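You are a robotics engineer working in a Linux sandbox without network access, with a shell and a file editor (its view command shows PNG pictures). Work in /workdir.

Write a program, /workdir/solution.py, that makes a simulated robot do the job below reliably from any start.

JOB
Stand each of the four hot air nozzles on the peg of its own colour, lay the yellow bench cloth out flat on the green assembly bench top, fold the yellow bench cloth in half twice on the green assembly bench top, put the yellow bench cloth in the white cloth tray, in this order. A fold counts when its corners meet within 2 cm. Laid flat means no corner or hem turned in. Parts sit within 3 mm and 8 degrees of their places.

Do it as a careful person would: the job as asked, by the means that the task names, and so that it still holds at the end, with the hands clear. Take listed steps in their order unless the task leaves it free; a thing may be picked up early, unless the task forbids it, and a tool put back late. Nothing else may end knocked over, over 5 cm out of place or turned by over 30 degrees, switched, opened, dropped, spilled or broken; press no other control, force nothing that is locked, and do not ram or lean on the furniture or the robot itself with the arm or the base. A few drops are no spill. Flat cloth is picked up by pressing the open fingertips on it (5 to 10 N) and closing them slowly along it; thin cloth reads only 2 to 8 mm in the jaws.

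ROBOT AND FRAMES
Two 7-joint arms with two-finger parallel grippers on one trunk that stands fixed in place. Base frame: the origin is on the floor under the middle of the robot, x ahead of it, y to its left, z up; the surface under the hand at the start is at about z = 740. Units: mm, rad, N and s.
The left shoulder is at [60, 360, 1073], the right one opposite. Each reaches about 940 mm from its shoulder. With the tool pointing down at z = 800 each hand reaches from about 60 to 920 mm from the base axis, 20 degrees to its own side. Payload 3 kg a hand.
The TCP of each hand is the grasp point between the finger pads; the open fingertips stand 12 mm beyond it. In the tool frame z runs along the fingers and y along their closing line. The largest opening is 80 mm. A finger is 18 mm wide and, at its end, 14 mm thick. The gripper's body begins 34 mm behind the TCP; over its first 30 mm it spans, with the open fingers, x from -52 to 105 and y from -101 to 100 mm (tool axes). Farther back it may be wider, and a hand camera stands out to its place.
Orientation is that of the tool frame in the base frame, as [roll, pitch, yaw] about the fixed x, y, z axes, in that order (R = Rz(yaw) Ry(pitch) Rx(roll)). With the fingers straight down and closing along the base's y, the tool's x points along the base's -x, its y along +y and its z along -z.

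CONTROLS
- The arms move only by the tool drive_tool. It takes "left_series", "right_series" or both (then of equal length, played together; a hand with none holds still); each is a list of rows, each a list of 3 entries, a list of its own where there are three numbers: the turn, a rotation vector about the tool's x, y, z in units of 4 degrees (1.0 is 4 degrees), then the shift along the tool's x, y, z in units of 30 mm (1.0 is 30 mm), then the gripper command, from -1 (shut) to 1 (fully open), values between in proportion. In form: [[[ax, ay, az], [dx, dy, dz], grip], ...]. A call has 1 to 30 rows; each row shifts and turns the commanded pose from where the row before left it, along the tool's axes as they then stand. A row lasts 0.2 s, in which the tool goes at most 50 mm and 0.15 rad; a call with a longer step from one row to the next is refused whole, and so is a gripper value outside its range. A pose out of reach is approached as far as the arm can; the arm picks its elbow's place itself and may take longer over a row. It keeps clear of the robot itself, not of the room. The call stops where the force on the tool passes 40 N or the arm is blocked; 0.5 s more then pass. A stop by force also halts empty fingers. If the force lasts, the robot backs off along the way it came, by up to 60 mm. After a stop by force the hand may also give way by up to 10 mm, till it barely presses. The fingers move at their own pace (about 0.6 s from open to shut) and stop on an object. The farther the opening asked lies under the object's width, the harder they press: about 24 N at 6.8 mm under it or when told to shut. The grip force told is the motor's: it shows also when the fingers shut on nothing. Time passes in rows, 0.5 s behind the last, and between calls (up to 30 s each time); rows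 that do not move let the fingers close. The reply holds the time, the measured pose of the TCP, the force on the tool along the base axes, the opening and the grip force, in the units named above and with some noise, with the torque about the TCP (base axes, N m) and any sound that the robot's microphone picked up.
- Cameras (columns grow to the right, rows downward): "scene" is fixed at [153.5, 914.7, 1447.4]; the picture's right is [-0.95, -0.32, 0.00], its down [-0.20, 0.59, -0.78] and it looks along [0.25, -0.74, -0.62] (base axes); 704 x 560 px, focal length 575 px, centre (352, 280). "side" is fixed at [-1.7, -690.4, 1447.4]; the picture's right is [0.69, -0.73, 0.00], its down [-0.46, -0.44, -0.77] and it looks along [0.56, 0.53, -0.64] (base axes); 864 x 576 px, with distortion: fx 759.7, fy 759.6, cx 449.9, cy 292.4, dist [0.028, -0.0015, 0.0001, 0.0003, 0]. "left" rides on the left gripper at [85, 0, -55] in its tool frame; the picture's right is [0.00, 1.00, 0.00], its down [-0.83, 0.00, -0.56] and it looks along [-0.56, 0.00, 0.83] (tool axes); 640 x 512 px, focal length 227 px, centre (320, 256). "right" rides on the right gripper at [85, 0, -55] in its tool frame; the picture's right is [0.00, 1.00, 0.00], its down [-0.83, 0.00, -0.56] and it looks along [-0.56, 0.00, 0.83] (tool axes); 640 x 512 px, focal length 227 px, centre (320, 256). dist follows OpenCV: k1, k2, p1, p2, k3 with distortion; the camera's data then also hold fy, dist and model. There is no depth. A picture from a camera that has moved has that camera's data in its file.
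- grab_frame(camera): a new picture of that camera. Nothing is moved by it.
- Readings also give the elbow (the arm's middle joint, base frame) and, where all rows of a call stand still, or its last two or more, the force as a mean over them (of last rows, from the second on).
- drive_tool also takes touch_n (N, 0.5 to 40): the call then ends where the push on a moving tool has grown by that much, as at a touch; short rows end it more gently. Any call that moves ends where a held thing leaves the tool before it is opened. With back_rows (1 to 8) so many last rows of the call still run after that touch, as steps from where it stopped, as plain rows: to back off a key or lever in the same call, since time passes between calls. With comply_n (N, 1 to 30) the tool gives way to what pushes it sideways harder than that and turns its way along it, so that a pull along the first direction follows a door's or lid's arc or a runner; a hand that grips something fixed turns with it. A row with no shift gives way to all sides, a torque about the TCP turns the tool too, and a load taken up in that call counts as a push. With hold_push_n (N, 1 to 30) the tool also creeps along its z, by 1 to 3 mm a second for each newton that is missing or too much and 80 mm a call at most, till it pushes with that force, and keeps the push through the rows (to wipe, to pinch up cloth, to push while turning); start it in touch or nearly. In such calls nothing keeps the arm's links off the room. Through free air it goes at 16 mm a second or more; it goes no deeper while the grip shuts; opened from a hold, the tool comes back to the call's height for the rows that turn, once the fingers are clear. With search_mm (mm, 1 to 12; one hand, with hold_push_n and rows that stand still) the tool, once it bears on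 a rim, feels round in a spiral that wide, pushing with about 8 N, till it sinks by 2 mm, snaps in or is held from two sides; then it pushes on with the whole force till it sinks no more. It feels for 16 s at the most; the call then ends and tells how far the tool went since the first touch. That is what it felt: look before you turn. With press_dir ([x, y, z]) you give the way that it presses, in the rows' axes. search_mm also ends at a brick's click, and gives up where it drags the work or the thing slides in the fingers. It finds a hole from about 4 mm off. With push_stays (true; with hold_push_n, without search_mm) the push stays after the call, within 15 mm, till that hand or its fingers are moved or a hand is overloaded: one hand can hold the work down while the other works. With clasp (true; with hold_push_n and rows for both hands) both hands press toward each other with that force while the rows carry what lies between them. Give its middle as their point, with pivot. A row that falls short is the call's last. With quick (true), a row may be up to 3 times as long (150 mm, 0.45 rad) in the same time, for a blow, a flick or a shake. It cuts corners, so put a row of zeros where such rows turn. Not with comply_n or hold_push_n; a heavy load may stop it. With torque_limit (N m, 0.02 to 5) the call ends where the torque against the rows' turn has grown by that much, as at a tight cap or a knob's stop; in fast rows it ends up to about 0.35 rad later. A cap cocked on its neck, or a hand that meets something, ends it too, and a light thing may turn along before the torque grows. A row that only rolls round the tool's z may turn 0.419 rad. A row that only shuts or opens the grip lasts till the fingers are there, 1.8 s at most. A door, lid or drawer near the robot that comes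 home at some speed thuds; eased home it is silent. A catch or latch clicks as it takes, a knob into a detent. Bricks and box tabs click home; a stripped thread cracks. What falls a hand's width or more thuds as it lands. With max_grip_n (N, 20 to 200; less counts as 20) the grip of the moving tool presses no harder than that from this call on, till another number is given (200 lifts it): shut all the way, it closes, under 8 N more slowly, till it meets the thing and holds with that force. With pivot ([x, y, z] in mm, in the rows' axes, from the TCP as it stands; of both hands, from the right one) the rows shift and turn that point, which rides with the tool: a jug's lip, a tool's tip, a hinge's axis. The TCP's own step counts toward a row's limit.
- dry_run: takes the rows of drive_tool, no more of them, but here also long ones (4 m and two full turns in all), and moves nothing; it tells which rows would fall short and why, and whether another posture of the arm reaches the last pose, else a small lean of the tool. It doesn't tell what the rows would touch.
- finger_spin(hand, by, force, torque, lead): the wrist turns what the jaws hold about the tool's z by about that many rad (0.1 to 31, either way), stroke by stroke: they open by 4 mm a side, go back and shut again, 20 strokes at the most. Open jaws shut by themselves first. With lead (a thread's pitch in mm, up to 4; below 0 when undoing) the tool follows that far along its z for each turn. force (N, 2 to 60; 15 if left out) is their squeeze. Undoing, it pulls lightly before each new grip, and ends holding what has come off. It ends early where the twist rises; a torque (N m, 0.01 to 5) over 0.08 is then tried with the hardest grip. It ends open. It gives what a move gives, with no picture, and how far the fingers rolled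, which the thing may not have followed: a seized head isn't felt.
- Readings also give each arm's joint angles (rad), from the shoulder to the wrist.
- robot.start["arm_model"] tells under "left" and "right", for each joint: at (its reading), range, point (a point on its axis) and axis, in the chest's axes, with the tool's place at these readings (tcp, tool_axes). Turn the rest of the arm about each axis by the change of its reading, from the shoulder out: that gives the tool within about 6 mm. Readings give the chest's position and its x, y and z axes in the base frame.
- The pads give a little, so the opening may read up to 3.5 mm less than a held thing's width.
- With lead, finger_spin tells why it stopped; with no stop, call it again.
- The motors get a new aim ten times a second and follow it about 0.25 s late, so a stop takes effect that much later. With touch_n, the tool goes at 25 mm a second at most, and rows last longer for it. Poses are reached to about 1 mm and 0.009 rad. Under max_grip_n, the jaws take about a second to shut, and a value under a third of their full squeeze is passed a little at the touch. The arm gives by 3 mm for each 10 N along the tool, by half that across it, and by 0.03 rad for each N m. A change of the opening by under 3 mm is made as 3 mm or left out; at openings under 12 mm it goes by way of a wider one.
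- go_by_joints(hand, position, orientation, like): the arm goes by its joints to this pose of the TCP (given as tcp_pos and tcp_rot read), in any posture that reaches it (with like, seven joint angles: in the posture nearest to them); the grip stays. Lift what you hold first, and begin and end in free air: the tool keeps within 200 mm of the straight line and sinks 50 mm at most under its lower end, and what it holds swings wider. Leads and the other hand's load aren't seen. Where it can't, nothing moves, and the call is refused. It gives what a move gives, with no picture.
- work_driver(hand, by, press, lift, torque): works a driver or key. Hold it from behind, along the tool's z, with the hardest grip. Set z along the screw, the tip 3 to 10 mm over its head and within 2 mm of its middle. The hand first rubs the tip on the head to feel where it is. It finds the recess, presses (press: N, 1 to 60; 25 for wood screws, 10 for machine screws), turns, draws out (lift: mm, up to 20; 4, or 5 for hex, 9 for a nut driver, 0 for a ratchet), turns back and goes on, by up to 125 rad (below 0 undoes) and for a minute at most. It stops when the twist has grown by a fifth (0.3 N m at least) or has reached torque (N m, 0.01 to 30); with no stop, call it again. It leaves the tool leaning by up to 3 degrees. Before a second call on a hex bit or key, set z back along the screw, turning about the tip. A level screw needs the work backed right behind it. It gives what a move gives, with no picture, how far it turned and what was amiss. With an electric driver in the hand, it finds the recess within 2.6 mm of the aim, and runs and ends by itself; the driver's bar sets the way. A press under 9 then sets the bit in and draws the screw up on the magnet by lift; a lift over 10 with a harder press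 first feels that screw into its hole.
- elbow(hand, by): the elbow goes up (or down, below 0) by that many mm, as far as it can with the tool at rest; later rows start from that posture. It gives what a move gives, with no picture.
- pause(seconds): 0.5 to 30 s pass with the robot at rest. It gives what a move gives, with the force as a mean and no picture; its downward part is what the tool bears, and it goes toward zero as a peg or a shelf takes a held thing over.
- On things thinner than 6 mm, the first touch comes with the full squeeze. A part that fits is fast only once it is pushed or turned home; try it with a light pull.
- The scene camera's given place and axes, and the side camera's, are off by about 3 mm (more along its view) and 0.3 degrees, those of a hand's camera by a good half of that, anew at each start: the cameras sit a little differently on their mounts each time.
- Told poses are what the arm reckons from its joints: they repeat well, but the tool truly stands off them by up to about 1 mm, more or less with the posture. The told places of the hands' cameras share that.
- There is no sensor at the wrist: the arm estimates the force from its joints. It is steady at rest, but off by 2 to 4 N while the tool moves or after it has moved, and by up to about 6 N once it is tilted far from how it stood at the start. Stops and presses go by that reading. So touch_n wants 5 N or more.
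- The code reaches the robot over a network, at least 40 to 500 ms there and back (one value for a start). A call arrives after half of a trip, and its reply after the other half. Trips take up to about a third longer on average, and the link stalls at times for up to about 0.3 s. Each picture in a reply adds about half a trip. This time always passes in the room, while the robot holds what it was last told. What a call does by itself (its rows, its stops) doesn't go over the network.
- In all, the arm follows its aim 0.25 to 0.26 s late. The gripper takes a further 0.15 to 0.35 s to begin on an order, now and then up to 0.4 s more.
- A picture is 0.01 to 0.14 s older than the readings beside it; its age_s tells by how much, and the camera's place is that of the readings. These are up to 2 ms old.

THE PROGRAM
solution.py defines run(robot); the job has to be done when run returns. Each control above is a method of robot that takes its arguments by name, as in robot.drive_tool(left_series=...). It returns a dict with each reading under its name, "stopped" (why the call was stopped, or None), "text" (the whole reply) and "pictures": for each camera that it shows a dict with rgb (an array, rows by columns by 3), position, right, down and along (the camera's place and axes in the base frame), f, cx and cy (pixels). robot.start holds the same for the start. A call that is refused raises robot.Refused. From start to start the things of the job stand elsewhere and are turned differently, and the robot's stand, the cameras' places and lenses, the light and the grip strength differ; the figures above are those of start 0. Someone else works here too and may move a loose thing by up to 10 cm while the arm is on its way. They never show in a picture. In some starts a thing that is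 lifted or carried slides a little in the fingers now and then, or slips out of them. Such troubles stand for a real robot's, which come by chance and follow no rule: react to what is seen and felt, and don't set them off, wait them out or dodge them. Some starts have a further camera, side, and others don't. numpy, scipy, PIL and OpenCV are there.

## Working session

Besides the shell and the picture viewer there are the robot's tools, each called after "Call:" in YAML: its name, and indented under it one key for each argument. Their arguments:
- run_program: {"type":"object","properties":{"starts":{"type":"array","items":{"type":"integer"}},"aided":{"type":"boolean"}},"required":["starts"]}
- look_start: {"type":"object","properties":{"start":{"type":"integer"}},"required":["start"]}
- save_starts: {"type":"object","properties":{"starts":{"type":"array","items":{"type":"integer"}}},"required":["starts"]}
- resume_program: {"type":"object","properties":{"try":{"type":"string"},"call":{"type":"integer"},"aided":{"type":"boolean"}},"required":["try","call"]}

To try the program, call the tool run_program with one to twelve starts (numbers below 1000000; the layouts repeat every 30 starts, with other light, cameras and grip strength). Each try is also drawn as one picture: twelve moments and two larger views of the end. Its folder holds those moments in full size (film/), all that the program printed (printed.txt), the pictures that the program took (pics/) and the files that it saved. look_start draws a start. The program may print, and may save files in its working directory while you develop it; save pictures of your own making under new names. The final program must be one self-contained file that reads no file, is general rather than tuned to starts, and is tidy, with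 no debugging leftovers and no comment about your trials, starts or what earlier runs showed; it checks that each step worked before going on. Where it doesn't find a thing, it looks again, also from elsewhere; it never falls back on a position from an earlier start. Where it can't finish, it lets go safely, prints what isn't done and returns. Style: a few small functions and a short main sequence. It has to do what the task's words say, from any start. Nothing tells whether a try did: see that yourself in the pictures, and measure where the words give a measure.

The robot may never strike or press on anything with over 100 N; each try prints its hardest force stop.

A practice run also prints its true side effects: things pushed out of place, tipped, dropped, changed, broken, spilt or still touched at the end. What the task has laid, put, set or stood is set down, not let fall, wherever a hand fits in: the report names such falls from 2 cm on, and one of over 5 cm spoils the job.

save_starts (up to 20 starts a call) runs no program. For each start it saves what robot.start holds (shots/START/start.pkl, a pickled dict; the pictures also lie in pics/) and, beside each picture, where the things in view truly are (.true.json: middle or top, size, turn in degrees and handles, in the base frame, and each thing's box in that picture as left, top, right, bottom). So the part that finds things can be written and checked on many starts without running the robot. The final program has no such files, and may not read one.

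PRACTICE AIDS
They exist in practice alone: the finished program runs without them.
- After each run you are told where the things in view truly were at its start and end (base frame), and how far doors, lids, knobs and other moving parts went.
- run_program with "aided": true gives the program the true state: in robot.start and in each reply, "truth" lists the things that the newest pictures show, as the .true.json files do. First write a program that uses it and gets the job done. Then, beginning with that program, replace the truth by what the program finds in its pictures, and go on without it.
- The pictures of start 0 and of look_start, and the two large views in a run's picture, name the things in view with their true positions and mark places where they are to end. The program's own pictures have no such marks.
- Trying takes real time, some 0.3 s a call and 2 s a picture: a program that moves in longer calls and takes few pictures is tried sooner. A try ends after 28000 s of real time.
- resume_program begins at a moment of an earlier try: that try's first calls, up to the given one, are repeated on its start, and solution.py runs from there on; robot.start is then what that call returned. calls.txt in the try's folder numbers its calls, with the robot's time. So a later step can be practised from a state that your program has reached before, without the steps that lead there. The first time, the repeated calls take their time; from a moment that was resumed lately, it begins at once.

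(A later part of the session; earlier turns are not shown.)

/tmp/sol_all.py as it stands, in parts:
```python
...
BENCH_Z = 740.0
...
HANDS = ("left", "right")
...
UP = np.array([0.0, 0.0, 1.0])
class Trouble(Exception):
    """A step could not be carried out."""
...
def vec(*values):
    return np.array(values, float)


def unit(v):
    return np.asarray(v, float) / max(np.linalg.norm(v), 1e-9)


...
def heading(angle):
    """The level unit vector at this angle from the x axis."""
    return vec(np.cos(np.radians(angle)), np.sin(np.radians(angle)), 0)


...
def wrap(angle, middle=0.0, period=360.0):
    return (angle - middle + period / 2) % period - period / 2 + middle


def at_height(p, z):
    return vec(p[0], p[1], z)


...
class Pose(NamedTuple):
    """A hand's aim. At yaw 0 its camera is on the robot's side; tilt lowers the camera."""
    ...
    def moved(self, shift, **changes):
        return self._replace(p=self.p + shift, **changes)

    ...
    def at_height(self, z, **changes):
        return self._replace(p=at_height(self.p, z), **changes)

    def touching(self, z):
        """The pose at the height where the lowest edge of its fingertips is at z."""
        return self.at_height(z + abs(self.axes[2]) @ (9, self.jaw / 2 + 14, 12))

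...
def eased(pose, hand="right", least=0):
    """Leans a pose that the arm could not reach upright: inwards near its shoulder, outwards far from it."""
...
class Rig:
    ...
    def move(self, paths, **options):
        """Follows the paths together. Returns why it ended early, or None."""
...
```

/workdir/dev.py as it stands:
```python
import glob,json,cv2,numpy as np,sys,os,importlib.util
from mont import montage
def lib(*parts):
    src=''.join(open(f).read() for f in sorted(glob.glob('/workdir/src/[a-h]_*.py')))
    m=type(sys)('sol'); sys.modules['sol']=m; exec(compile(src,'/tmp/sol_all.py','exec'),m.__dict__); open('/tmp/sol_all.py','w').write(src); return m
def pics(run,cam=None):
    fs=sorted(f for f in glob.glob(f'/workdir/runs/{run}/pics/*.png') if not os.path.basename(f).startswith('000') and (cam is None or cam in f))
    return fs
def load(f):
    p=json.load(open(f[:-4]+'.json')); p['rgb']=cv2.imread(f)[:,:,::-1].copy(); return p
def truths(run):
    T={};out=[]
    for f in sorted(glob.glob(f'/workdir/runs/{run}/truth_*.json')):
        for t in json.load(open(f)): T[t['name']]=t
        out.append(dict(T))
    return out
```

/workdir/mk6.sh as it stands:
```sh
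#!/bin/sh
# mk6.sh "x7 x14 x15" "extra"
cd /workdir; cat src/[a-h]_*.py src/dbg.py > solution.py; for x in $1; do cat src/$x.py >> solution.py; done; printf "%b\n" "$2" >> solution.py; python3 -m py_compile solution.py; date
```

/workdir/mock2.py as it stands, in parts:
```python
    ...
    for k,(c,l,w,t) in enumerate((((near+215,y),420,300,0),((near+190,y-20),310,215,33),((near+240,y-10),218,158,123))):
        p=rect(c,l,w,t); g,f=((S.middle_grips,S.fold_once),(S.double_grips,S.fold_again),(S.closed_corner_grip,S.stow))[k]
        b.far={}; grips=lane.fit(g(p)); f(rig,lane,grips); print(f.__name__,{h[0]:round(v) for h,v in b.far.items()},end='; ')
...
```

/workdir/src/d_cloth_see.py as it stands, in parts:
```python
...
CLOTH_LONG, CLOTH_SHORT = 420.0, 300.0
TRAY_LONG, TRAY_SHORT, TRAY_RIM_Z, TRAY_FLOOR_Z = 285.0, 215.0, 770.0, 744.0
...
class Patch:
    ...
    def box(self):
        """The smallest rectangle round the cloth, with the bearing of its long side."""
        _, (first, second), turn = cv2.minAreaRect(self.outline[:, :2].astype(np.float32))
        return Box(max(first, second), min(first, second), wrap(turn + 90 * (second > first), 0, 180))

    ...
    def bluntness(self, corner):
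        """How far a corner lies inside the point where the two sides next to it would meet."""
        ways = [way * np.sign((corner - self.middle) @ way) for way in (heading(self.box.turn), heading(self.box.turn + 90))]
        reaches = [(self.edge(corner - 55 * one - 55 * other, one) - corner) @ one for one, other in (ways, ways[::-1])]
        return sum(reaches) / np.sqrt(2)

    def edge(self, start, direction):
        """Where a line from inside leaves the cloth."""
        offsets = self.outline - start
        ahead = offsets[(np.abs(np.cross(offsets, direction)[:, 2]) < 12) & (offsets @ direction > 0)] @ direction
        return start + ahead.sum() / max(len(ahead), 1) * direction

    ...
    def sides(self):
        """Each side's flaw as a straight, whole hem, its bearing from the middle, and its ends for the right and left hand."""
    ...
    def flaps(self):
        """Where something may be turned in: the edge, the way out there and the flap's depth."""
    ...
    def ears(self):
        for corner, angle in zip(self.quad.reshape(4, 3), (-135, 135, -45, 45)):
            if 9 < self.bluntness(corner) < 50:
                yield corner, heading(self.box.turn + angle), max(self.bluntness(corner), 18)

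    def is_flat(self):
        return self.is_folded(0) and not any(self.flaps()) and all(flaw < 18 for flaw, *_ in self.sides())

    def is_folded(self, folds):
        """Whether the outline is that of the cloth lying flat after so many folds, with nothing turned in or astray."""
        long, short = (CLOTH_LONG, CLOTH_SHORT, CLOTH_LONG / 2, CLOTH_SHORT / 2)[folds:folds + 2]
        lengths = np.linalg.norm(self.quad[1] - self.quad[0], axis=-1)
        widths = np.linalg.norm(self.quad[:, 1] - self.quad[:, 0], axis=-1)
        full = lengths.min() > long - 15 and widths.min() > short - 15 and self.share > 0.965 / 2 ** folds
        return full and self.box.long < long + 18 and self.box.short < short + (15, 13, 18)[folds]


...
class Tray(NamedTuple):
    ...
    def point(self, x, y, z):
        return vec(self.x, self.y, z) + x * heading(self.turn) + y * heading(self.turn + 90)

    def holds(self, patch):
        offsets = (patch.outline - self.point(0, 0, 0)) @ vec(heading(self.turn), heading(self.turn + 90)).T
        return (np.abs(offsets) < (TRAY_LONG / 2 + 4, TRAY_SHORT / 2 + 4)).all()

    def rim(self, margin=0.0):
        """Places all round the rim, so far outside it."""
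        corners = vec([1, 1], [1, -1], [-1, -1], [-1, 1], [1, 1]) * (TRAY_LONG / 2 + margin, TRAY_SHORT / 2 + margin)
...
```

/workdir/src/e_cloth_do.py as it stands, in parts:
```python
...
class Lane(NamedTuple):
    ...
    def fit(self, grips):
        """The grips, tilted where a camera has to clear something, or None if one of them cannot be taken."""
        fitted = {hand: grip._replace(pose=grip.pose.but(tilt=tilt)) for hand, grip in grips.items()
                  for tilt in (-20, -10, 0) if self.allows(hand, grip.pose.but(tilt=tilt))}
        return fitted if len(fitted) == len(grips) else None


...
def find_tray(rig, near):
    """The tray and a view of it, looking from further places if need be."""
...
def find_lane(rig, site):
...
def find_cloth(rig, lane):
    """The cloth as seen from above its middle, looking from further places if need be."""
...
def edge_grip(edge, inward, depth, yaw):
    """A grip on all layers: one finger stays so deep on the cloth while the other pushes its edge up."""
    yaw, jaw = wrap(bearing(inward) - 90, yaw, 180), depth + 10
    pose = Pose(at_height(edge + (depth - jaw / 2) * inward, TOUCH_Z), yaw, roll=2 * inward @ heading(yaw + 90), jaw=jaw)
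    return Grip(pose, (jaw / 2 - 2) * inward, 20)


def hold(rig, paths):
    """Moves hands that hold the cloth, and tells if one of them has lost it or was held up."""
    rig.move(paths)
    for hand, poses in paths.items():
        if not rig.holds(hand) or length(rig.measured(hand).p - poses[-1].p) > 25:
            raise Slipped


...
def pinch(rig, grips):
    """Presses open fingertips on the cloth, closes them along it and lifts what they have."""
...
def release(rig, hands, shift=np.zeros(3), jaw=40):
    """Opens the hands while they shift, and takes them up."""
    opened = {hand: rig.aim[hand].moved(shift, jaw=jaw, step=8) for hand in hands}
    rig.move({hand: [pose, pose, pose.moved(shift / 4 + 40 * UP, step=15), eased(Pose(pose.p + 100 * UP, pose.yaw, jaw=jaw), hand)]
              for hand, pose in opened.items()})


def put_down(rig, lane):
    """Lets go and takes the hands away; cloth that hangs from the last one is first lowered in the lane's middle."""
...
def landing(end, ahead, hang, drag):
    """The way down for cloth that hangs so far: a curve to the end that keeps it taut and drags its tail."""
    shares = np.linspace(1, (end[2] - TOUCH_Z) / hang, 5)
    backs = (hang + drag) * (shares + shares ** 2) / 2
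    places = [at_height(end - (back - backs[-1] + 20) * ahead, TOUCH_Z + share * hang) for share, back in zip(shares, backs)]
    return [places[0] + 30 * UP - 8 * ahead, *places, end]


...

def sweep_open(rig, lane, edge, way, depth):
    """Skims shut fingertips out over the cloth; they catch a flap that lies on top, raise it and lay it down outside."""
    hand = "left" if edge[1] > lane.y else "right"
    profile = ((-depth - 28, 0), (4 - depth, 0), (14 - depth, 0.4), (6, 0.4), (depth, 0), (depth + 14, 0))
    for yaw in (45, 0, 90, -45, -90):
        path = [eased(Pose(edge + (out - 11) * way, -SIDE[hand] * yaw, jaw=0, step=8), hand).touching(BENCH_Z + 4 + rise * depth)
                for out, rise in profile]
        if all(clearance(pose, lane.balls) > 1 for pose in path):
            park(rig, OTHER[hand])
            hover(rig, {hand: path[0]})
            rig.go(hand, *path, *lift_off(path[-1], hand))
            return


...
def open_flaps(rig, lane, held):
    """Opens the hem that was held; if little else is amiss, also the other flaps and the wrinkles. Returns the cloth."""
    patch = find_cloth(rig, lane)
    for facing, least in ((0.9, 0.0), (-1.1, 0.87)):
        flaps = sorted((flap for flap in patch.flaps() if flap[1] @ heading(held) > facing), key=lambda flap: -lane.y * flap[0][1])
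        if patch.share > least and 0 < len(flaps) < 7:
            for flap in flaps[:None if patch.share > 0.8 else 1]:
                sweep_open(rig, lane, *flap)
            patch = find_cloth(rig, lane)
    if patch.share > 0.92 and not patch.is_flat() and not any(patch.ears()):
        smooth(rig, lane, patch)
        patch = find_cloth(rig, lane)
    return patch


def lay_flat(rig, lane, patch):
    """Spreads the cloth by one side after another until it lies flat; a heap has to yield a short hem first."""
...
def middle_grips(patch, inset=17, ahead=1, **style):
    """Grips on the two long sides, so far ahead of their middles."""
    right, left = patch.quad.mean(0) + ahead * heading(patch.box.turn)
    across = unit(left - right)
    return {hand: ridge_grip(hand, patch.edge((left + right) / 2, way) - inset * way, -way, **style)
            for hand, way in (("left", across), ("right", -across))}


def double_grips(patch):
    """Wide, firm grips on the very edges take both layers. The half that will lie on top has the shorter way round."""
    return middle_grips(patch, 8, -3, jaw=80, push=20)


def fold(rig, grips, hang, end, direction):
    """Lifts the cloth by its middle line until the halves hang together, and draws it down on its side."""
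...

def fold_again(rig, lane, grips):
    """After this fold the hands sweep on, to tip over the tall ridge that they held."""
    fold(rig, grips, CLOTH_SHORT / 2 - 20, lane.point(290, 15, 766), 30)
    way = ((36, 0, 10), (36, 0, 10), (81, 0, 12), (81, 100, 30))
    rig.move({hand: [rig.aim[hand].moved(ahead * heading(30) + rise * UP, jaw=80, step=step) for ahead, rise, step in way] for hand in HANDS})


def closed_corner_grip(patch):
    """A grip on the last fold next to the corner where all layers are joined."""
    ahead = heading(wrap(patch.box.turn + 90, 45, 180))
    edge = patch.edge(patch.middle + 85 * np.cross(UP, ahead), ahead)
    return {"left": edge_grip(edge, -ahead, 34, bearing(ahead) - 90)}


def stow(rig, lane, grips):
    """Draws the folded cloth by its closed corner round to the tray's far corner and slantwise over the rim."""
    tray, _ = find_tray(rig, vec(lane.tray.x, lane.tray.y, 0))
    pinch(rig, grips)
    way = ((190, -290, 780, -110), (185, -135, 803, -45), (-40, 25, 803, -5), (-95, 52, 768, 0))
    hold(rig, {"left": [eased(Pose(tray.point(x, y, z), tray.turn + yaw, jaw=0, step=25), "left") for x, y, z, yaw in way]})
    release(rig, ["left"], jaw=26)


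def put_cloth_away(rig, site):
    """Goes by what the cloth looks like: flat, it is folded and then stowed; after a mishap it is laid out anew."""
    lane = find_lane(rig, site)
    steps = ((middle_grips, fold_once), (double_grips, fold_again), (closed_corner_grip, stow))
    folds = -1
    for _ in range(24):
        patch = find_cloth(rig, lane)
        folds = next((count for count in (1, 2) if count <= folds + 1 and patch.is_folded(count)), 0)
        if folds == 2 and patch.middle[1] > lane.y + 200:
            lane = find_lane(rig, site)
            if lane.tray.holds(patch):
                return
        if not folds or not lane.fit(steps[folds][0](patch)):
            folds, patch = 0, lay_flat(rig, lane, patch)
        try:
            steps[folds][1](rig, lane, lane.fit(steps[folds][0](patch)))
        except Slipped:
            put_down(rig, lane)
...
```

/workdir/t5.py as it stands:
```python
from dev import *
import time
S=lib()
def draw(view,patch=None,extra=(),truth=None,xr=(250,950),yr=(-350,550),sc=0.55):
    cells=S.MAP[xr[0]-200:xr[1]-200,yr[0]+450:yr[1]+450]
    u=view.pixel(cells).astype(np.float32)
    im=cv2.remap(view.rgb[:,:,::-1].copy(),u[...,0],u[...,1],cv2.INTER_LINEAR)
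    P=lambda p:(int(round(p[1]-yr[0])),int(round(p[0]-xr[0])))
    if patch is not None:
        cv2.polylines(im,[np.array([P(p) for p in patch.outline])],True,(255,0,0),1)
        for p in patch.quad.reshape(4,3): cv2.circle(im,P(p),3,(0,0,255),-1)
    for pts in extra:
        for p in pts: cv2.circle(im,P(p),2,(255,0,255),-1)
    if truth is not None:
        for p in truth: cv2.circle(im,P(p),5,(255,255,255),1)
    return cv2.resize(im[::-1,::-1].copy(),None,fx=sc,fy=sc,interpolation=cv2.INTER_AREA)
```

```bash
cd /workdir && cat src/b_noz_see.py src/c_noz_do.py; ls; nproc; free -g
```

```text
# ---------------------------------------------------------------- finding pegs and nozzles

TUBE_RADIUS = {"blue": 7.0, "green": 4.6, "yellow": 3.3, "red": 2.2}
COLLAR_RADIUS = 13.0
PANEL_Z, RACK_Z, PEG_Z = 748.0, 760.0, 772.0
PEG_PITCH, DOT_TO_PEG = 44.0, 22.0


class Nozzle(NamedTuple):
    colour: str
    base: np.ndarray
    axis: np.ndarray

    @property
    def standing(self):
        return self.axis[2] > 0.8

    def point(self, height):
        return self.base + height * self.axis


class Rack(NamedTuple):
    """The middle of the row of pegs, and the bearing of the side that faces away from their colour dots."""
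    x: float
    y: float
    turn: float

    def point(self, x, y, z=RACK_Z):
        return vec(self.x, self.y, z) + x * heading(self.turn) + y * heading(self.turn + 90)

    def peg(self, colour):
        return self.point(0, (list(TUBE_RADIUS).index(colour) - 1.5) * PEG_PITCH)

    def dot(self, colour):
        return self.peg(colour) - DOT_TO_PEG * heading(self.turn)

    def covers(self, points, margin=0.0):
        offsets = points - self.point(-4, 0)
        return (abs(offsets @ heading(self.turn)) < 26 + margin) & (abs(offsets @ heading(self.turn + 90)) < 88 + margin)

    def carries(self, nozzle):
        offset = nozzle.base - self.peg(nozzle.colour)
        return nozzle.standing and length(offset[:2]) < 6 and offset[2] < 6


class Site(NamedTuple):
    """The rack as last seen, and as first seen across the far end of its panel."""
    rack: Rack
    panel: Rack

    def floor(self, points):
        """The height of what carries a thing at these places."""
        offsets = points - self.panel.point(-54, 0)
        on_panel = (abs(offsets @ heading(self.panel.turn)) < 98) & (abs(offsets @ heading(self.panel.turn + 90)) < 103)
        return np.select([self.rack.covers(points), on_panel], [RACK_Z, PANEL_Z], BENCH_Z)


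def nozzle_skin(colour):
    """Patches of a nozzle's surface: place and area vector about its own axis, and whether they are collar."""
    tube = TUBE_RADIUS[colour]
    outline = vec([0, 0], [COLLAR_RADIUS, 0], [COLLAR_RADIUS, 16], [12.5, 19], [tube, 31], [tube, 43], [0, 43])
    angles = np.radians(np.arange(0, 360, 15))
    out = np.stack([np.cos(angles), np.sin(angles), 0 * angles], -1)
    places, areas, collar = [], [], []
    for index, (start, end) in enumerate(zip(outline, outline[1:])):
        count = int(np.ceil(length(end - start) / 1.6))
        dr, dh = (end - start) / count
        for share in (np.arange(count) + 0.5) / count:
            radius, height = start + share * (end - start)
            places.append(radius * out + height * UP)
            areas.append((dh * out - dr * UP) * radius * np.radians(15))
            collar += [index < 2] * len(out)
    return np.concatenate(places), np.concatenate(areas), np.array(collar)


def resting(guesses, site):
    """Bases and axes for guesses of the collar's middle (x, y, height over its rest), bearing and lean."""
    frames = Rotation.from_euler("ZY", guesses[:, 3:], degrees=True).as_matrix()
    axes = frames[:, :, 2]
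    middles = guesses[:, :3].copy()
    middles[:, 2] += site.floor(middles) + 8 * abs(axes[:, 2]) + COLLAR_RADIUS * np.hypot(axes[:, 0], axes[:, 1])
    return middles - 8 * axes, frames


def nozzle_match(views, colour, skin, bases, frames):
    """The area, summed over the views, in which each placed nozzle agrees with the pictures."""
    places, areas, collar = skin
    points = bases[:, None] + places @ frames.transpose(0, 2, 1)
    facing = areas @ frames.transpose(0, 2, 1)
    total = 0
    for view in views:
        sight = view.place - points
        seen = np.maximum((facing * sight).sum(-1) / np.linalg.norm(sight, axis=-1), 0)
        total += (seen[:, collar] * view.sample(view.cues[colour], points[:, collar])).sum(1)
        total += (seen[:, ~collar] * view.sample(view.cues["metal"], points[:, ~collar])).sum(1) * 0.4
    return total


def climb(score, guesses, spread, low, high, rounds=8):
    """Random search that narrows round the best guesses. Returns the best one and its score."""
    dice = np.random.default_rng(0)
    for narrowing in 0.65 ** np.arange(rounds):
        guesses = np.clip(guesses, low, high)
        scores = score(guesses)
        best = guesses[np.argsort(-scores)[:5]]
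        guesses = np.r_[best, np.repeat(best, 8, 0) + dice.normal(size=(8 * len(best), len(spread))) * spread * narrowing]
    return best[0], scores.max()


def fit_nozzle(views, colour, near, site, may_lie=True):
    """The standing or lying nozzle near a place that explains the pictures best, and its match."""
    skin = nozzle_skin(colour)
    x, y = near[:2]

    def search(guesses, spread, leans, rise):
        low, high = vec(x - 25, y - 25, -2, -720, leans[0]), vec(x + 25, y + 25, rise, 720, leans[1])
        return climb(lambda g: nozzle_match(views, colour, skin, *resting(g, site)), vec(*guesses), spread, low, high)

    shifts = list(product((-8, 0, 8), repeat=2))
    found = [search([(x + dx, y + dy, 0, 0, 0) for dx, dy in shifts], vec(4, 4, 2, 0, 0), (0, 0),
                    12 if site.rack.covers(near) else 2)]
    if may_lie:
        spread = vec(3, 3, 1, 12, 5)
        guess, match = search([(x + dx, y + dy, 0, turn, 102) for dx, dy in shifts for turn in range(0, 360, 30)],
                              spread, (90, 113), 3)
        found += [(guess, match), search([guess + vec(0, 0, 0, turn, 0) for turn in range(160, 201, 10)], spread, (90, 113), 3)]
    guess, match = max(found, key=lambda result: result[1])
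    bases, frames = resting(guess[None], site)
    return Nozzle(colour, bases[0], frames[0, :, 2]), match


def is_bare(views, rack, colour):
    """Whether the coloured top of this peg shows."""
    top = at_height(rack.peg(colour), PEG_Z) + 4 * vec([1, 0, 0], [-1, 0, 0], [0, 1, 0], [0, -1, 0])
    return sum(view.sample(view.cues[colour], top).mean() for view in views) > -0.3


def find_nozzle(views, colour, site):
    """The nozzle of this colour, or None if the views do not show it."""
    peg = site.rack.peg(colour)
    places = []
    for view in views:
        for place in view.on_level(blobs(view, colour, 756, 25, 1100), 756):
            if length(place - peg) < 420 and all(length(place - other) > 14 for other in places):
                places.append(place)
    fits = [fit_nozzle(views, colour, place, site) for place in places if length(place - peg) > 32]
    fits = [fit for fit in fits if length(fit[0].point(8) - peg) > 24]
    if not is_bare(views, site.rack, colour):
        fits.append(fit_nozzle(views, colour, peg, site, may_lie=False))
    nozzle, match = max(fits, key=lambda fit: fit[1], default=(None, 0))
    return nozzle if match > 120 else None


def dot_row(view):
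    """The pixels of the rack's colour dots, by colour, if at least three show in their even row."""
    dots = [(rank, colour, pixel, view.on_level(pixel, RACK_Z))
            for rank, colour in enumerate(TUBE_RADIUS) for pixel in blobs(view, colour, RACK_Z, 15, 120)]
    rows = [{}]
    for (first, _, _, start), (second, _, _, end) in product(dots, repeat=2):
        step = (end - start) / max(second - first, 1)
        if second > first and abs(length(step) - PEG_PITCH) < 2.5:
            rows.append({colour: pixel for rank, colour, pixel, place in dots
                         if length(start + (rank - first) * step - place) < 4})
    row = max(rows, key=len)
    return row if len(row) >= 3 else {}


def dot_misfit(rack, view, row):
    return np.concatenate([view.pixel(rack.dot(colour)) - pixel for colour, pixel in row.items()])


def find_rack(rig, near):
    """The rack and a view of it: first from close over the given place, then from higher up."""
    for shift in ((20, 0, 0), (-60, 0, 40), (60, 80, 40), (60, -80, 40), (-40, -90, 60), (-40, 90, 60), (0, 0, 120)):
        rig.travel("right", Pose(at_height(near, 900) + shift))
        view = rig.look("right")
        if row := dot_row(view):
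            middle = view.on_level(vec(*row.values()), RACK_Z).mean(0)
            return Rack(*least_squares(lambda v: dot_misfit(Rack(*v), view, row), [*middle[:2], 0]).x), view
    raise Trouble("the nozzle rack was not found")


def calibrate(rig, rack):
    """Finds the true seat of the right hand's camera from views all round the rack's dots."""
    sights = []
    for yaw in (-60, 30, 120):
        rig.go("right", Pose(rack.point(-DOT_TO_PEG, 0, 880) - 25 * heading(yaw), yaw))
        view = rig.look("right")
        if row := dot_row(view):
            sights.append((view.picture, row))

    def misfit(values):
        seen = [dot_misfit(Rack(*values[6:]), View(picture, values[:6]), row) / 0.3 for picture, row in sights]
        return np.concatenate([*seen, values[:3] / 1.5, values[3:6] / 0.15])

    fit = least_squares(misfit, [0] * 6 + list(rack), loss="soft_l1")
    if np.abs(fit.fun).max() < 10:
        rig.mount["right"] = fit.x[:6]


def find_site(rig):
    """Searches the bench before the right shoulder for the rack."""
    rack, _ = find_rack(rig, SHOULDER["right"] + vec(480, 30, 0))
    calibrate(rig, rack)
    return Site(rack, rack)


def survey(rig, site):
    """The site and its nozzles as they are now. Adds views from other sides while a nozzle is missing."""
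    rack, view = find_rack(rig, site.rack.point(0, 0))
    site, views = site._replace(rack=rack), [view]
    for x, y, z, yaw in ((-90, -70, 930, 90), (-20, 0, 940, 180), (80, -40, 960, 120), (-130, 0, 960, 0),
                         (-60, 60, 980, -70), (0, -60, 1060, 60)):
        rig.travel("right", Pose(site.panel.point(x, y, z), yaw, 3))
        views.append(rig.look("right"))
        if len(views) > 2:
            nozzles = [find_nozzle(views[-3:], colour, site) for colour in TUBE_RADIUS]
            if all(nozzles):
                break
    return site, [nozzle for nozzle in nozzles if nozzle]


# ---------------------------------------------------------------- putting the nozzles on their pegs

CARRY_Z = 845.0
GRIP_HEIGHT = 15.0


def obstacles(site, nozzles):
    """Balls (x, y, z, radius) that stand for the rack, the panel's edge and the nozzles."""
    balls = [(*site.rack.point(x, y, RACK_Z - 7), 7) for x in (-23, 15) for y in range(-81, 82, 9)]
    balls += [(*site.panel.point(x, y, PANEL_Z - 4), 4) for x in (-145, 37) for y in range(-96, 97, 8)]
    balls += [(*site.panel.point(x, y, PANEL_Z - 4), 4) for x in range(-145, 38, 8) for y in (-96, 96)]
    balls += [(*nozzle.point(height), radius) for nozzle in nozzles for height, radius in ((8, 15), (24, 9), (37, 7))]
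    return vec(*balls)


def clearance(pose, balls):
    """The least gap between the hand (fingertips, fingers, body, block, camera) and the balls."""
    half = pose.jaw / 2
    low = vec([-10, half, -10], [-12, half, -36], [-22, 0, -130], [-53, 0, -90], [70, 0, -90])
    high = vec([10, half + 15, 12], [12, half + 27, -10], [22, 101, -34], [-22, 20, -45], [115, 18, -46])
    local = (balls[:, :3] - pose.p) @ pose.axes
    local[:, 1] = abs(local[:, 1])
    outside = np.maximum(np.maximum(low[:, None] - local, local - high[:, None]), 0)
    return float((np.linalg.norm(outside, axis=-1) - balls[:, 3]).min())


def best_grasp(nozzle, site, balls):
    """The grasp with the most room, on the collar unless a lying nozzle is too crowded there."""
    floor = float(site.floor(nozzle.point(8)))
    if nozzle.standing:
        place = at_height(nozzle.base, max(nozzle.base[2] - 2, floor) + GRIP_HEIGHT)
        choices = [Pose(place, yaw, jaw=40) for yaw in range(0, 180, 10)]
        return max(choices, key=lambda pose: min(clearance(pose, balls), 12) - abs(pose.yaw - 90) / 100)
    yaws = [yaw for yaw in bearing(nozzle.axis) + vec(-180, 0, 180, 360) if -80 < yaw < 180]
    tube_jaw = max(2 * TUBE_RADIUS[nozzle.colour] + 10, 16)
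    by_collar = [Pose(at_height(nozzle.point(GRIP_HEIGHT), floor + 18), yaw, jaw=jaw) for yaw in yaws for jaw in (40, 34)]
    by_tube = [Pose(at_height(nozzle.point(39), floor + 14.5), yaw, jaw=tube_jaw) for yaw in yaws]
    grasp = max(by_collar, key=lambda pose: min(clearance(pose, balls), 2))
    fallback = max(by_tube, key=lambda pose: clearance(pose, balls))
    return fallback if clearance(grasp, balls) < min(-3, clearance(fallback, balls)) else grasp


def look_closely(rig, nozzle, yaw, site):
    """The nozzle as seen from nearby, from two sides; None if it is no longer there."""
    views = []
    for turn in (yaw + 80 if yaw < 110 else yaw - 80, yaw):
        rig.go("right", eased(Pose(at_height(nozzle.point(15), CARRY_Z), turn)))
        views.append(rig.look("right"))
    seen, _ = fit_nozzle(views, nozzle.colour, nozzle.point(8), site)
    skin, frame = nozzle_skin(seen.colour), Rotation.align_vectors(seen.axis, UP)[0].as_matrix()
    there = nozzle_match(views[-1:], seen.colour, skin, seen.base[None], frame[None])[0] > 40
    peg_only = length(seen.point(8) - site.rack.peg(seen.colour)) < 24 and is_bare(views, site.rack, seen.colour)
    return seen if there and not peg_only else None


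def shut(rig, hand):
    """Shuts the fingers where they are and returns the width that they hold."""
    closed = rig.aim[hand].but(jaw=0)
    rig.go(hand, closed, closed)
    return rig.opening(hand)


def carry(rig, *poses, **options):
    """Moves the right hand with what it holds, and tells if that has shifted in the fingers or left them."""
    width = rig.opening("right")
    rig.go("right", *(pose.but(jaw=0) for pose in poses), **options)
    if abs(rig.opening("right") - width) > 2:
        raise Slipped


def pick(rig, grasp):
    """Takes a nozzle and lifts it."""
    above = eased(grasp.at_height(CARRY_Z))
    rig.go("right", above, above.towards(grasp, 0.5).but(step=25))
    rig.go("right", grasp.but(step=5), touch_n=8)
    least = 22 if grasp.jaw > 30 else 2
    if rig.measured("right").p[2] > grasp.p[2] + 3 or not least < shut(rig, "right") < 29:
        let_go(rig, grasp.jaw)
        raise Slipped
    carry(rig, above.towards(grasp, 0.7).but(step=10), above.but(step=25))


def let_go(rig, jaw=40):
    """Opens the right hand and takes it up out of the way."""
    pose = rig.aim["right"].but(jaw=jaw)
    rig.go("right", pose, pose, pose.backed(25, step=12), eased(Pose(at_height(pose.p, CARRY_Z + 20), pose.yaw, jaw=jaw)))


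def free_place(site, balls):
    """A place on the bench beyond the panel with room to lean the hand both ways."""
    places = [Pose(site.panel.point(150, y, BENCH_Z + 18), 90, jaw=0) for y in (10, -30, 60, 110)]
    return max(places, key=lambda pose: min(20, *(clearance(pose.but(tilt=tilt), balls) for tilt in (-50, 0, 35))))


def lower_until_touch(rig, pose, start=20):
    """Comes down on to the pose from above; returns how far above it the held thing touched."""
    carry(rig, pose.moved(start * UP, step=25))
    carry(rig, pose.but(step=4), touch_n=7)
    return rig.measured("right").p[2] - pose.p[2]


def put_aside(rig, place):
    """Sets whatever the right hand still holds down at the free place."""
    if 2 < rig.opening("right") < 30 and rig.aim["right"].jaw == 0:
        rig.go("right", eased(rig.aim["right"].at_height(CARRY_Z + 25, step=20)), place.at_height(CARRY_Z + 25))
        rig.go("right", place.at_height(BENCH_Z + 60))
        rig.go("right", place.at_height(BENCH_Z + 14, step=5), touch_n=7)
    let_go(rig)


def stand_up(rig, nozzle, grasp, site, place):
    """Lays the held nozzle down, takes it again leaning over its tip, and turns it on to its collar."""
    tip_ahead = nozzle.axis @ heading(grasp.yaw) > 0
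    over_tip, over_collar = (-50, 35) if tip_ahead else (33, -52)
    shift = (nozzle.point(GRIP_HEIGHT) - grasp.p) @ heading(grasp.yaw) * heading(place.yaw)
    carry(rig, place.at_height(CARRY_Z))
    lower_until_touch(rig, place.at_height(BENCH_Z + grasp.p[2] - site.floor(nozzle.point(8))))
    loose = place.moved(shift, jaw=38)
    rig.go("right", rig.aim["right"].but(jaw=38), loose.but(step=8), loose.but(tilt=over_tip))
    if shut(rig, "right") > 22:
        turned = place.but(tilt=over_collar)
        carry(rig, rig.aim["right"].moved(25 * UP, step=15), turned.moved(25 * UP))
        lower_until_touch(rig, turned.at_height(BENCH_Z + 16), 14)
    let_go(rig, 46)


def put_on_peg(rig, colour, rack):
    """Slides the held nozzle on to its peg, feeling for the peg if the rim lands on it."""
    over = Pose(at_height(rack.peg(colour), CARRY_Z), rack.turn + 90)
    carry(rig, over)
    view = rig.look("right")
    pegs = view.on_level(blobs(view, colour, PEG_Z - 6, 200, 520), PEG_Z - 6)
    pegs = [peg for peg in pegs if length((peg - over.p)[:2]) < 12]
    if not pegs:
        raise Slipped
    seat = over.but(p=at_height(pegs[0], RACK_Z + GRIP_HEIGHT))
    if 6 < lower_until_touch(rig, seat.moved(-2 * UP), 26) < 22:
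        carry(rig, rig.aim["right"], rig.aim["right"], hold_push_n=10, search_mm=5)
    if rig.measured("right").p[2] > seat.p[2] + 6:
        raise Slipped
    let_go(rig, 38)


def rack_nozzles(rig, site):
    """Puts nozzles on their pegs, the standing ones first, until all four are seen seated."""
    for _ in range(20):
        site, nozzles = survey(rig, site)
        loose = [nozzle for nozzle in nozzles if not site.rack.carries(nozzle)]
        if not loose and len(nozzles) < len(TUBE_RADIUS):
            raise Trouble("a nozzle was not found")
        if not loose:
            return site
        nozzle = max(loose, key=lambda nozzle: (nozzle.standing, nozzle.base[0]))
        balls = obstacles(site, [other for other in nozzles if other is not nozzle])
        nozzle = look_closely(rig, nozzle, best_grasp(nozzle, site, balls).yaw, site)
        if nozzle is None or site.rack.carries(nozzle):
            continue
        grasp, place = best_grasp(nozzle, site, balls), free_place(site, balls)
        try:
            pick(rig, grasp)
            if nozzle.standing:
                put_on_peg(rig, nozzle.colour, site.rack)
            else:
                stand_up(rig, nozzle, grasp, site, place)
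        except Slipped:
            put_aside(rig, place)
    raise Trouble("not all nozzles could be put on their pegs")
__pycache__
allp.py
an1.py
cc.py
cs.py
csum.sh
cv.py
cz.py
dev.py
ed.py
fing.py
hz.py
lay.py
lg.sh
lock
log.txt
mk.sh
mk4.sh
mk5.sh
mk6.sh
mock.py
mock2.py
mont.py
nsum.sh
pics
pz.py
runs
shots
solution.py
src
start0
summ.py
t1.py
t2.py
t3.py
t4.py
t5.py
tv.py
view
vis.py
z.py
2
               total        used        free      shared  buff/cache   available
Mem:               3           0           3           0           0           3
Swap:              0           0           0
```

```bash
cd /workdir && python3 cs.py '063*' | cut -c1-330; cat cv.py; cat z.py; ls runs | tail -5; ls runs/063_start4 | head -20
```

```text
== 063_start10
 put_cloth_away lane (350,-75.5,Tray(468.8,276.1,-14.0))
#10 [212,173,-54] mid [444,-2] A23284 0.18 diagonal p36:2 l p36:2 r325 p36:2 l378 short_hem SLIP#40[take_short_hem<lay_flat]
#47 [465,177,-89] mid [432,-62] A45669 0.35 diagonal p36:2 l p44:3 r358 short_hem p36:2 spread:180
#79 [390,296,3] mid [570,-64] A111510 blunt 1/15/4/3 flaw 10/26/68/37 0.89 s:26 s:26
#90 [421,297,3] mid [554,-63] A121092 blunt 4/7/5/3 flaw 11/22/19/11 L [410,402] W [279,292] []  meet [274,296,399,411,493,498] 0.97 smooth
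#95 [423,301,3] mid [578,-61] A123456 blunt 3/7/3/3 flaw 6/17/13/6 L [413,408] W [284,295] []  meet [280,298,406,416,498,506] 0.99 p36:2+36:2 spread:90
#106 [423,273,-1] mid [566,-90] A109783 blunt 12/0/2/-1 flaw 43/44/5/22 0.89 s:26 s:26 s:26
#114 [418,300,-2] mid [564,-66] A121578 blunt 13/1/3/3 flaw 7/21/16/23 L [403,404] W [284,292] []  meet [277,294,400,403,482,503] 0.98 s:18
#122 [421,299,-2] mid [564,-66] A121562 blunt 10/0/4/3 flaw 8/20/16/19 L [409,404] W [281,292] []  meet [278,294,402,403,485,503] 0.98 p36:2+36:2 spread:-180
#133 [390,301,-0.5] mid [577,-77] A115537 blunt 2/0/9/3 flaw 12/5/33/42 0.93 s:26 s:26
#143 [421,300,-0.1] mid [560,-76] A124295 blunt 2/1/9/3 flaw 12/8/4/12 L [410,416] W [289,290] [0] FLAT meet [282,290,406,415,494,507] 1.0 fold_once at[[-207,-144,1],[-209,146,2],[206,150,7],[199,-132,14]] p36:2+36:2 o2.2,2.2
#153 [305,213,30] mid [530,-81] A63701 L [295,300] W [202,206] [1]  meet [8,22,282,285,296,299] 0.51 fold_again at[[-146,-98,1],[153,-100,1],[150,-101,9],[-131,-92,16]] p80:3+80:3 o2.9,2.9
#163 [219,172,-64] mid [601,-83] A33731 L [191,198] W [149,160] []  meet [16,26,28,35,44,50] 0.27 diagonal p36:2 l p36:3 r184 SLIP#187[take_tip<take_tip<take_diagonal<lay_flat]
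#196 [174,122,-54] mid [508,-59] A15828 0.13 withdraw
   [1281] #198 t=498.2 driv
== 063_start20
 put_cloth_away lane (371.0,20.1,Tray(555.0,372.3,16.4))
#8 [173,161,-76] mid [526,97] A21306 0.17 diagonal p36:4 r p36:2 l358 short_hem p36:2 spread:180
#41 [317,297,-87] mid [521,55] A71139 0.56 s:26
#45 [318,298,-87] mid [520,55] A71234 0.56 diagonal p36:3 l p36:2 r378 short_hem p36:2 spread:180
#77 [390,301,0.0] mid [597,16] A112694 blunt -2/0/5/4 flaw 8/5/34/49 0.9 s:26 s:26
#86 [408,301,-1] mid [584,10] A115199 blunt 6/1/4/3 flaw 6/21/37/40 0.92 s:26 s:26
#93 [409,301,-1] mid [584,10] A115512 blunt 6/2/5/4 flaw 7/26/36/36 0.92 p36:2+36:2 spread:-180
#104 [391,301,-1] mid [597,17] A115272 blunt 2/1/13/3 flaw 16/4/32/47 0.92 s:26 s:26
#113 [422,300,-0.7] mid [583,18] A124498 blunt 4/3/13/2 flaw 16/7/5/17 L [406,416] W [289,289] [0]  meet [289,291,409,418,500,510] 0.99 s:18
#120 [422,302,-1] mid [583,17] A125054 blunt 5/3/5/2 flaw 5/8/5/7 L [413,416] W [288,295] [0] FLAT meet [289,297,416,418,510,510] 1.0 fold_once at[[-208,-145,1],[-209,144,1],[209,148,1],[208,-149,1]] p36:2+36:2 o2.4,2.7
#131 [304,213,30] mid [548,18] A63699 L [296,297] W [203,207] [1]  meet [2,3,296,296,297,298] 0.51 fold_again at[[-145,-98,1],[152,-101,1],[153,-104,2],[-144,-99,2]] p80:4+80:5 o3.5,5.1
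#142 [219,156,-59] mid [627,13] A32898 L [208,211] W [149,147] [2]  meet [3,4,5,7,8,10] 0.26 at[[-135,-189,3],[-132,-186,2],[-126,-190,2],[-133,-188,5]] stow p44:7
#156 [217,155,8] mid [536,361] A31384 L [194,209] W [141,148] []  meet [3,4,5,16,18,19] 0.25 diagonal p36:3 l p44:3 r302 p36:2 l386 short_hem p36:0 SLIP#194[hold<pinch<pinch<take_short_hem<lay_flat]
#200 [500,245,-88] mid [496,9] A70310 0.55 withdraw
   [1277] #202 t=476.0 driv
== 063_start22
 put_cloth_away lane (350,-62.7,Tray(525.2,291.1,-7.5))
#8 [172,158,-66] mid [523,-14] A20563 0.16 diagonal p44:3 r p36:2 l288 p36:2 r385 short_hem p36:2 spread:180
#54 [394,298,-1] mid [573,-69] A112567 blunt 0/-1/7/5 flaw 17/5/38/39 0.92 s:26 s:26
#64 [425,295,-2] mid [557,-68] A121220 blunt 7/0/6/5 flaw 15/15/7/13 L [409,410] W [283,286] []  meet [282,289,412,414,493,511] 0.98 smooth
#69 [422,299,-2] mid [586,-68] A121366 blunt 7/2/1/4 flaw 8/13/8/12 L [407,412] W [286,290] []  meet [284,294,413,415,495,515] 0.98 p36:2+36:2 spread:-90
#80 [424,268,-2] mid [576,-56] A109502 blunt 0/3/4/1 flaw 50/36/5/7 0.88 s:26 s:26 s:26
#91 [412,302,-2] mid [574,-86] A120047 blunt 4/3/3/1 flaw 10/9/16/25 0.97 s:26 s:26
#99 [413,303,-2] mid [575,-86] A120277 blunt 3/3/2/2 flaw 8/8/17/23 0.97 smooth
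#104 [416,300,-4] mid [601,-82] A122608 blunt 4/4/-1/5 flaw 5/9/10/11 L [408,411] W [290,291] [0] FLAT meet [293,293,408,412,503,504] 0.99 fold_once at[[-202,-150,1],[-204,143,9],[208,142,5],[206,-151,4]] p36:2+36:2 o2.2,2.2
#115 [303,211,29] mid [527,-66] A62769 L [291,301] W [204,204] [1]  meet [10,10,290,293,294,297] 0.51 fold_again at[[-144,-97,1],[152,-100,1],[150,-101,11],[-141,-104,6]] p80:4+80:6 o4.0,6.1
#126 [226,160,-57] mid [609,-72] A34002 L [208,209] W [137,155] [2]  meet [4,10,11,24,30,31] 0.28 at[[-136,-187,6],[-135,-183,5],[-126,-186,1],[-109,-201,8]] stow p44:4
#139 [214,162,-3] mid [514,289] A32522 L [201,197] W [144,155] [2]  meet [8,11,17,19,25,31] 0.26 lane (350,-62.5,Tray(524.8,291.2,-7.3)) withdraw
   [ 945] #143 t=384.3 driv
== 063_start4
 put_cloth_away lane (373.0,34.7,Tray(583.8,384.4,7.7))
#8 [220,136,-76] mid [582,55] A20138 0.16 diagonal p44:3 l p36:2 r298 p44:4 l320 p44:2 r269 p36:2 l349 short_hem p36:2 spread:180
#75 [385,237,0.8] mid [590,46] A74253 0.59 s:26
#79 [385,236,1] mid [590,46] A74323 0.59 p36:2+36:3 spread:-90
#90 [397,260,-0.6] mid [593,31] A95903 0.75 s:26
#97 [396,290,4] mid [587,16] A99290 0.78 p36:2+36:2 spread:0
#109 [386,280,-5] mid [595,61] A90962 0.72 s:26
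#113 [392,282,-7] mid [615,65] A96962 0.77 p36:3+36:3 spread:-180
#125 [389,302,4] mid [576,43] A110653 blunt 16/23/-1/3 flaw 10/54/75/52 0.87 s:26 s:26
#134 [395,301,4] mid [566,42] A114168 blunt -3/0/-1/3 flaw 7/15/30/31 0.91 s:26 s:26 s:26 s:26
#147 [396,303,4] mid [566,42] A114428 blunt -3/-1/-1/3 flaw 6/12/30/30 0.91 p36:2+36:0 SLIP#151[hold<pinch<pinch<lay_flat]
#158 [395,298,6] mid [562,45] A112749 blunt -2/-1/0/7 flaw 21/3/38/27 0.9 p36:2+36:2 spread:0
#169 [361,299,-1] mid [591,39] A105131 blunt 17/3/2/2 flaw 14/24/65/80 0.86 withdraw
   [1125] #171 t=444.2 driv
# python3 cv.py SCALE COLS run[:firstcall:lastcall] ... : ortho montage of the cloth pictures
from dev import *
from t5 import draw,S
def cloth_truth(run):
    out=[]
    for l in open(f'/workdir/runs/{run}/log.txt'):
        if ' pic ' in l:
            n=int(l.split('#')[1].split()[0])
            out.append((n,eval(l.split('cloth ')[1].split(']]')[0]+']]') if 'cloth' in l else None,l.split()[-1]))
    return out
def tiles(run,sel,sc=0.4,**k):
    ims=[];lab=[]
    ct=cloth_truth(run)
    for f,(n,T,op) in zip(pics(run)[-len(ct):],ct):
        if not sel(n): continue
        v=S.View(load(f)); p=S.cloth_patch(v)
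        ims.append(draw(v,p,truth=T,sc=sc,**k));lab.append(f'{run[:3]}/{run[9:]} #{n} {os.path.basename(f)[4]} {op}')
    return ims,lab
if __name__=='__main__':
    I=[];L=[]
    sc=float(sys.argv[1]);cols=int(sys.argv[2]); yr=eval(os.environ.get('Y','-300,400')); xr=eval(os.environ.get('X','300,920'))
    for a in sys.argv[3:]:
        r,*x=a.split(':')
        sel=(lambda n:True) if not x else (lambda n:n in map(int,x[0].split(','))) if len(x)==1 else (lambda n:int(x[0])<=n<=int(x[1]))
        i,l=tiles(r,sel,sc=sc,xr=xr,yr=yr); I+=i;L+=l
    montage(I,'view/a.png',cols,labels=L); print(len(I))
# python3 z.py SCALE COLS HALF run:call,... : ortho zooms centred on the cloth
from dev import *
from t5 import draw,S
from cv import cloth_truth
sc=float(sys.argv[1]);cols=int(sys.argv[2]);h=int(sys.argv[3]);I=[];L=[]
for a in sys.argv[4:]:
    run,x=a.split(':'); ns=list(map(int,x.split(','))); ct=cloth_truth(run)
    for f,(n,T,op) in zip(pics(run)[-len(ct):],ct):
        if n not in ns: continue
        v=S.View(load(f)); p=S.cloth_patch(v); m=p.middle.astype(int)
        I.append(draw(v,p,truth=T,sc=sc,xr=(m[0]-h,m[0]+h),yr=(m[1]-h,m[1]+h))); L.append(f'{run[:3]}/{run[9:]} #{n}')
montage(I,'view/a.png',cols,labels=L)
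083_start22
084_start22
085_start22
086_start22
087_start22
calls.txt
film
film.png
log.txt
pics
printed.txt
solution.py
truth_003.json
truth_005.json
truth_008.json
truth_016.json
truth_027.json
truth_039.json
truth_052.json
truth_063.json
truth_075.json
truth_079.json
truth_090.json
truth_097.json
truth_109.json
```

```bash
cd /workdir && cp -r src /tmp/src_1330 && cat ed.py && python3 - <<'E'
import re
def sub(f,a,b):
    s=open(f).read(); assert s.count(a)==1,(f,a,s.count(a)); open(f,'w').write(s.replace(a,b))
e='src/e_cloth_do.py'; d='src/d_cloth_see.py'
sub(d,"if 9 < self.bluntness(corner) < 50:","if 7 < self.bluntness(corner) < 50:")
sub(d,"return self.is_folded(0) and not any(self.flaps()) and all(flaw < 18 for flaw, *_ in self.sides())",
      "taut = self.box.long > CLOTH_LONG - 2 and all(flaw < 13 for flaw, *_ in self.sides())\n        return taut and self.is_folded(0) and not any(self.flaps())")
sub(d,"self.box.short < short + (15, 13, 18)[folds]","self.box.short < short + (15, 13, 14)[folds]")
sub(d,"""    def holds(self, patch):
        offsets = (patch.outline - self.point(0, 0, 0)) @ vec(heading(self.turn), heading(self.turn + 90)).T
        return (np.abs(offsets) < (TRAY_LONG / 2 + 4, TRAY_SHORT / 2 + 4)).all()
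""","""    def holds(self, patch):
        \"\"\"Whether the cloth lies inside the rim and still has the size that two folds gave it.\"\"\"
        offsets = (patch.outline - self.point(0, 0, 0)) @ vec(heading(self.turn), heading(self.turn + 90)).T
        inside = (np.abs(offsets) < (TRAY_LONG / 2 + 4, TRAY_SHORT / 2 + 4)).all()
        return inside and patch.share > 0.235 and patch.box.long < CLOTH_LONG / 2 + 20 and patch.box.short < CLOTH_SHORT / 2 + 16
""")
sub(e,"def sweep_open(rig, lane, edge, way, depth):","def sweep_open(rig, lane, edge, way, depth, gap):")
sub(e,"touching(BENCH_Z + 4 + rise * depth)","touching(BENCH_Z + gap + rise * depth)")
sub(e,"for facing, least in ((0.9, 0.0), (-1.1, 0.87)):","for facing, least, gap in ((0.9, 0.0, 4), (-1.1, 0.87, 3)):")
sub(e,"sweep_open(rig, lane, *flap)","sweep_open(rig, lane, *flap, gap)")
sub(e,"roll=2 * inward @ heading(yaw + 90)","roll=3.5 * inward @ heading(yaw + 90)")
sub(e,"middle_grips(patch, 8, -3, jaw=80, push=20)","middle_grips(patch, 7, -1, jaw=80, push=20)")
s=open(e).read()
a=s.index("def fold_again"); b=s.index("# ---",a) if "# ---" in s[a:] else len(s)
s=s[:a]+'''def fold_again(rig, lane, grips):
    """After this fold the hands rise and sweep on, to tip over the tall ridge that they held."""
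    fold(rig, grips, CLOTH_SHORT / 2 - 10, lane.point(270, 15, 762), 30)
    way = ((15, 25, 0, 12), (51, 25, 80, 10), (51, 25, 80, 10), (115, 25, 80, 12), (115, 100, 80, 30))
    rig.move({hand: [rig.aim[hand].moved(ahead * heading(30) + rise * UP, jaw=jaw, step=step) for ahead, rise, jaw, step in way]
              for hand in HANDS})


def spine_grip(patch):
    """A grip on the side where both halves show their first fold, a little towards the second."""
    out = heading(wrap(patch.box.turn, 135, 180))
    return {"left": edge_grip(patch.edge(patch.middle + 12 * np.cross(out, UP), out), -out, 38, -150)}


def stow(rig, lane, grips):
    """Hangs the folded cloth from the left hand and draws it down along the tray, towards the robot."""
    tray, _ = find_tray(rig, lane.tray.point(0, 0, 0))
    pinch(rig, grips)
    start, inward = rig.aim["left"], unit(grips["left"].slide)
    places = landing(tray.point(-74, 0, 772), heading(tray.turn + 180), CLOTH_LONG / 2 - 6, 15)
    lift = [Pose(at_height(start.p + back * inward, z), start.yaw, jaw=0, step=25) for back, z in ((40, 860), (120, 1010))]
    lower = [Pose(place, tray.turn - 90, jaw=0, step=22) for place in (at_height(places[0], 1010), *places)]
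    for path in (lift, lower):
        hold(rig, {"left": [eased(pose, "left") for pose in path]})
    release(rig, ["left"], jaw=26)


def put_cloth_away(rig, site):
    """Goes by what the cloth looks like: flat, it is folded and then stowed; after a mishap it is laid out anew."""
    lane = find_lane(rig, site)
    steps = ((middle_grips, fold_once), (double_grips, fold_again), (spine_grip, stow))
    folds = -1
    for _ in range(24):
        patch = find_cloth(rig, lane)
        if folds == 2 and patch.middle[1] > lane.y + 200:
            lane = find_lane(rig, site)
            if lane.tray.holds(patch):
                return
        folds = next((count for count in (1, 2) if count <= folds + 1 and patch.is_folded(count)), 0)
        if not folds or not lane.fit(steps[folds][0](patch)):
            folds, patch = 0, lay_flat(rig, lane, patch)
        try:
            steps[folds][1](rig, lane, lane.fit(steps[folds][0](patch)))
        except Slipped:
            put_down(rig, lane)
    raise Trouble("the cloth could not be folded and put in the tray")
'''
open(e,'w').write(s)
sub('mock2.py','S.closed_corner_grip','S.spine_grip')
E
python3 mock2.py x7 x14 2>&1 | tail -20 | cut -c1-220
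```

```text
def sub(s,a,b):
    assert s.count(a)==1,(s.count(a),a); return s.replace(a,b)
def cut(s,a,b,new=''):
    i=s.index(a); j=s.index(b,i); return s[:i]+new+s[j:]
374 20 0 2 {'l': ([765.0, 154.0], -90, [415.0, 154.0], -90), 'r': ([765.0, -114.0], 90, [415.0, -114.0], 90)} {'l': 832, 'r': 843} 17 97
374 20 180 2 {'l': ([407.0, 154.0], -90, [767.0, 154.0], -90), 'r': ([407.0, -114.0], 90, [767.0, -114.0], 90)} {'l': 781, 'r': 794} 17 98
374 20 90 2 {'l': ([780.0, 139.0], 0, [785.0, -96.0], 0), 'r': ([392.0, 139.0], 0, [397.0, -96.0], 0)} {'l': 858, 'r': 769} 16 103
374 20 -90 2 {'l': ([392.0, -99.0], 0, [397.0, 136.0], 0), 'r': ([780.0, -99.0], 0, [785.0, 136.0], 0)} {'l': 753, 'r': 880} 16 97
g {'l': 834, 'r': 586}; g {'l': 659, 'r': 820}; stow {'l': 720}; {'left': -90, 'right': 90}
the cloth could not be laid flat
350 -77 0 2 {'l': ([741.0, 57.0], -90, [391.0, 57.0], -90), 'r': ([741.0, -211.0], 90, [391.0, -211.0], 90)} {'l': 839, 'r': 796} 17 96
350 -77 180 2 {'l': ([383.0, 57.0], -90, [743.0, 57.0], -90), 'r': ([383.0, -211.0], 90, [743.0, -211.0], 90)} {'l': 792, 'r': 744} 16 96
350 -77 90 2 {'l': ([756.0, 42.0], 0, [761.0, -193.0], 0), 'r': ([368.0, 42.0], 0, [373.0, -193.0], 0)} {'l': 895, 'r': 712} 16 104
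350 -77 -90 2 {'l': ([368.0, -196.0], 0, [373.0, 39.0], 0), 'r': ([756.0, -196.0], 0, [761.0, 39.0], 0)} {'l': 772, 'r': 808} 16 97
g {'l': 871, 'r': 529}; g {'l': 670, 'r': 759}; stow {'l': 742}; {'left': -90, 'right': 90}
the cloth could not be laid flat
372 78 0 2 {'l': ([763.0, 212.0], -90, [413.0, 212.0], -90), 'r': ([763.0, -56.0], 90, [413.0, -56.0], 90)} {'l': 818, 'r': 860} 17 97
372 78 180 2 {'l': ([405.0, 212.0], -90, [765.0, 212.0], -90), 'r': ([405.0, -56.0], 90, [765.0, -56.0], 90)} {'l': 765, 'r': 813} 17 99
372 78 90 2 {'l': ([778.0, 197.0], 0, [783.0, -38.0], 0), 'r': ([390.0, 197.0], 0, [395.0, -38.0], 0)} {'l': 827, 'r': 792} 17 103
372 78 -90 2 {'l': ([390.0, -41.0], 0, [395.0, 194.0], 0), 'r': ([778.0, -41.0], 0, [783.0, 194.0], 0)} {'l': 733, 'r': 913} 16 97
g {'l': 803, 'r': 611}; g {'l': 644, 'r': 846}; stow {'l': 775}; {'left': -90, 'right': 90}
the cloth could not be laid flat
```

```bash
cd /workdir && ./mk6.sh "x7 x14" "CAP=500; NOZ=False"
```

```text
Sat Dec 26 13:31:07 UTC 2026
```

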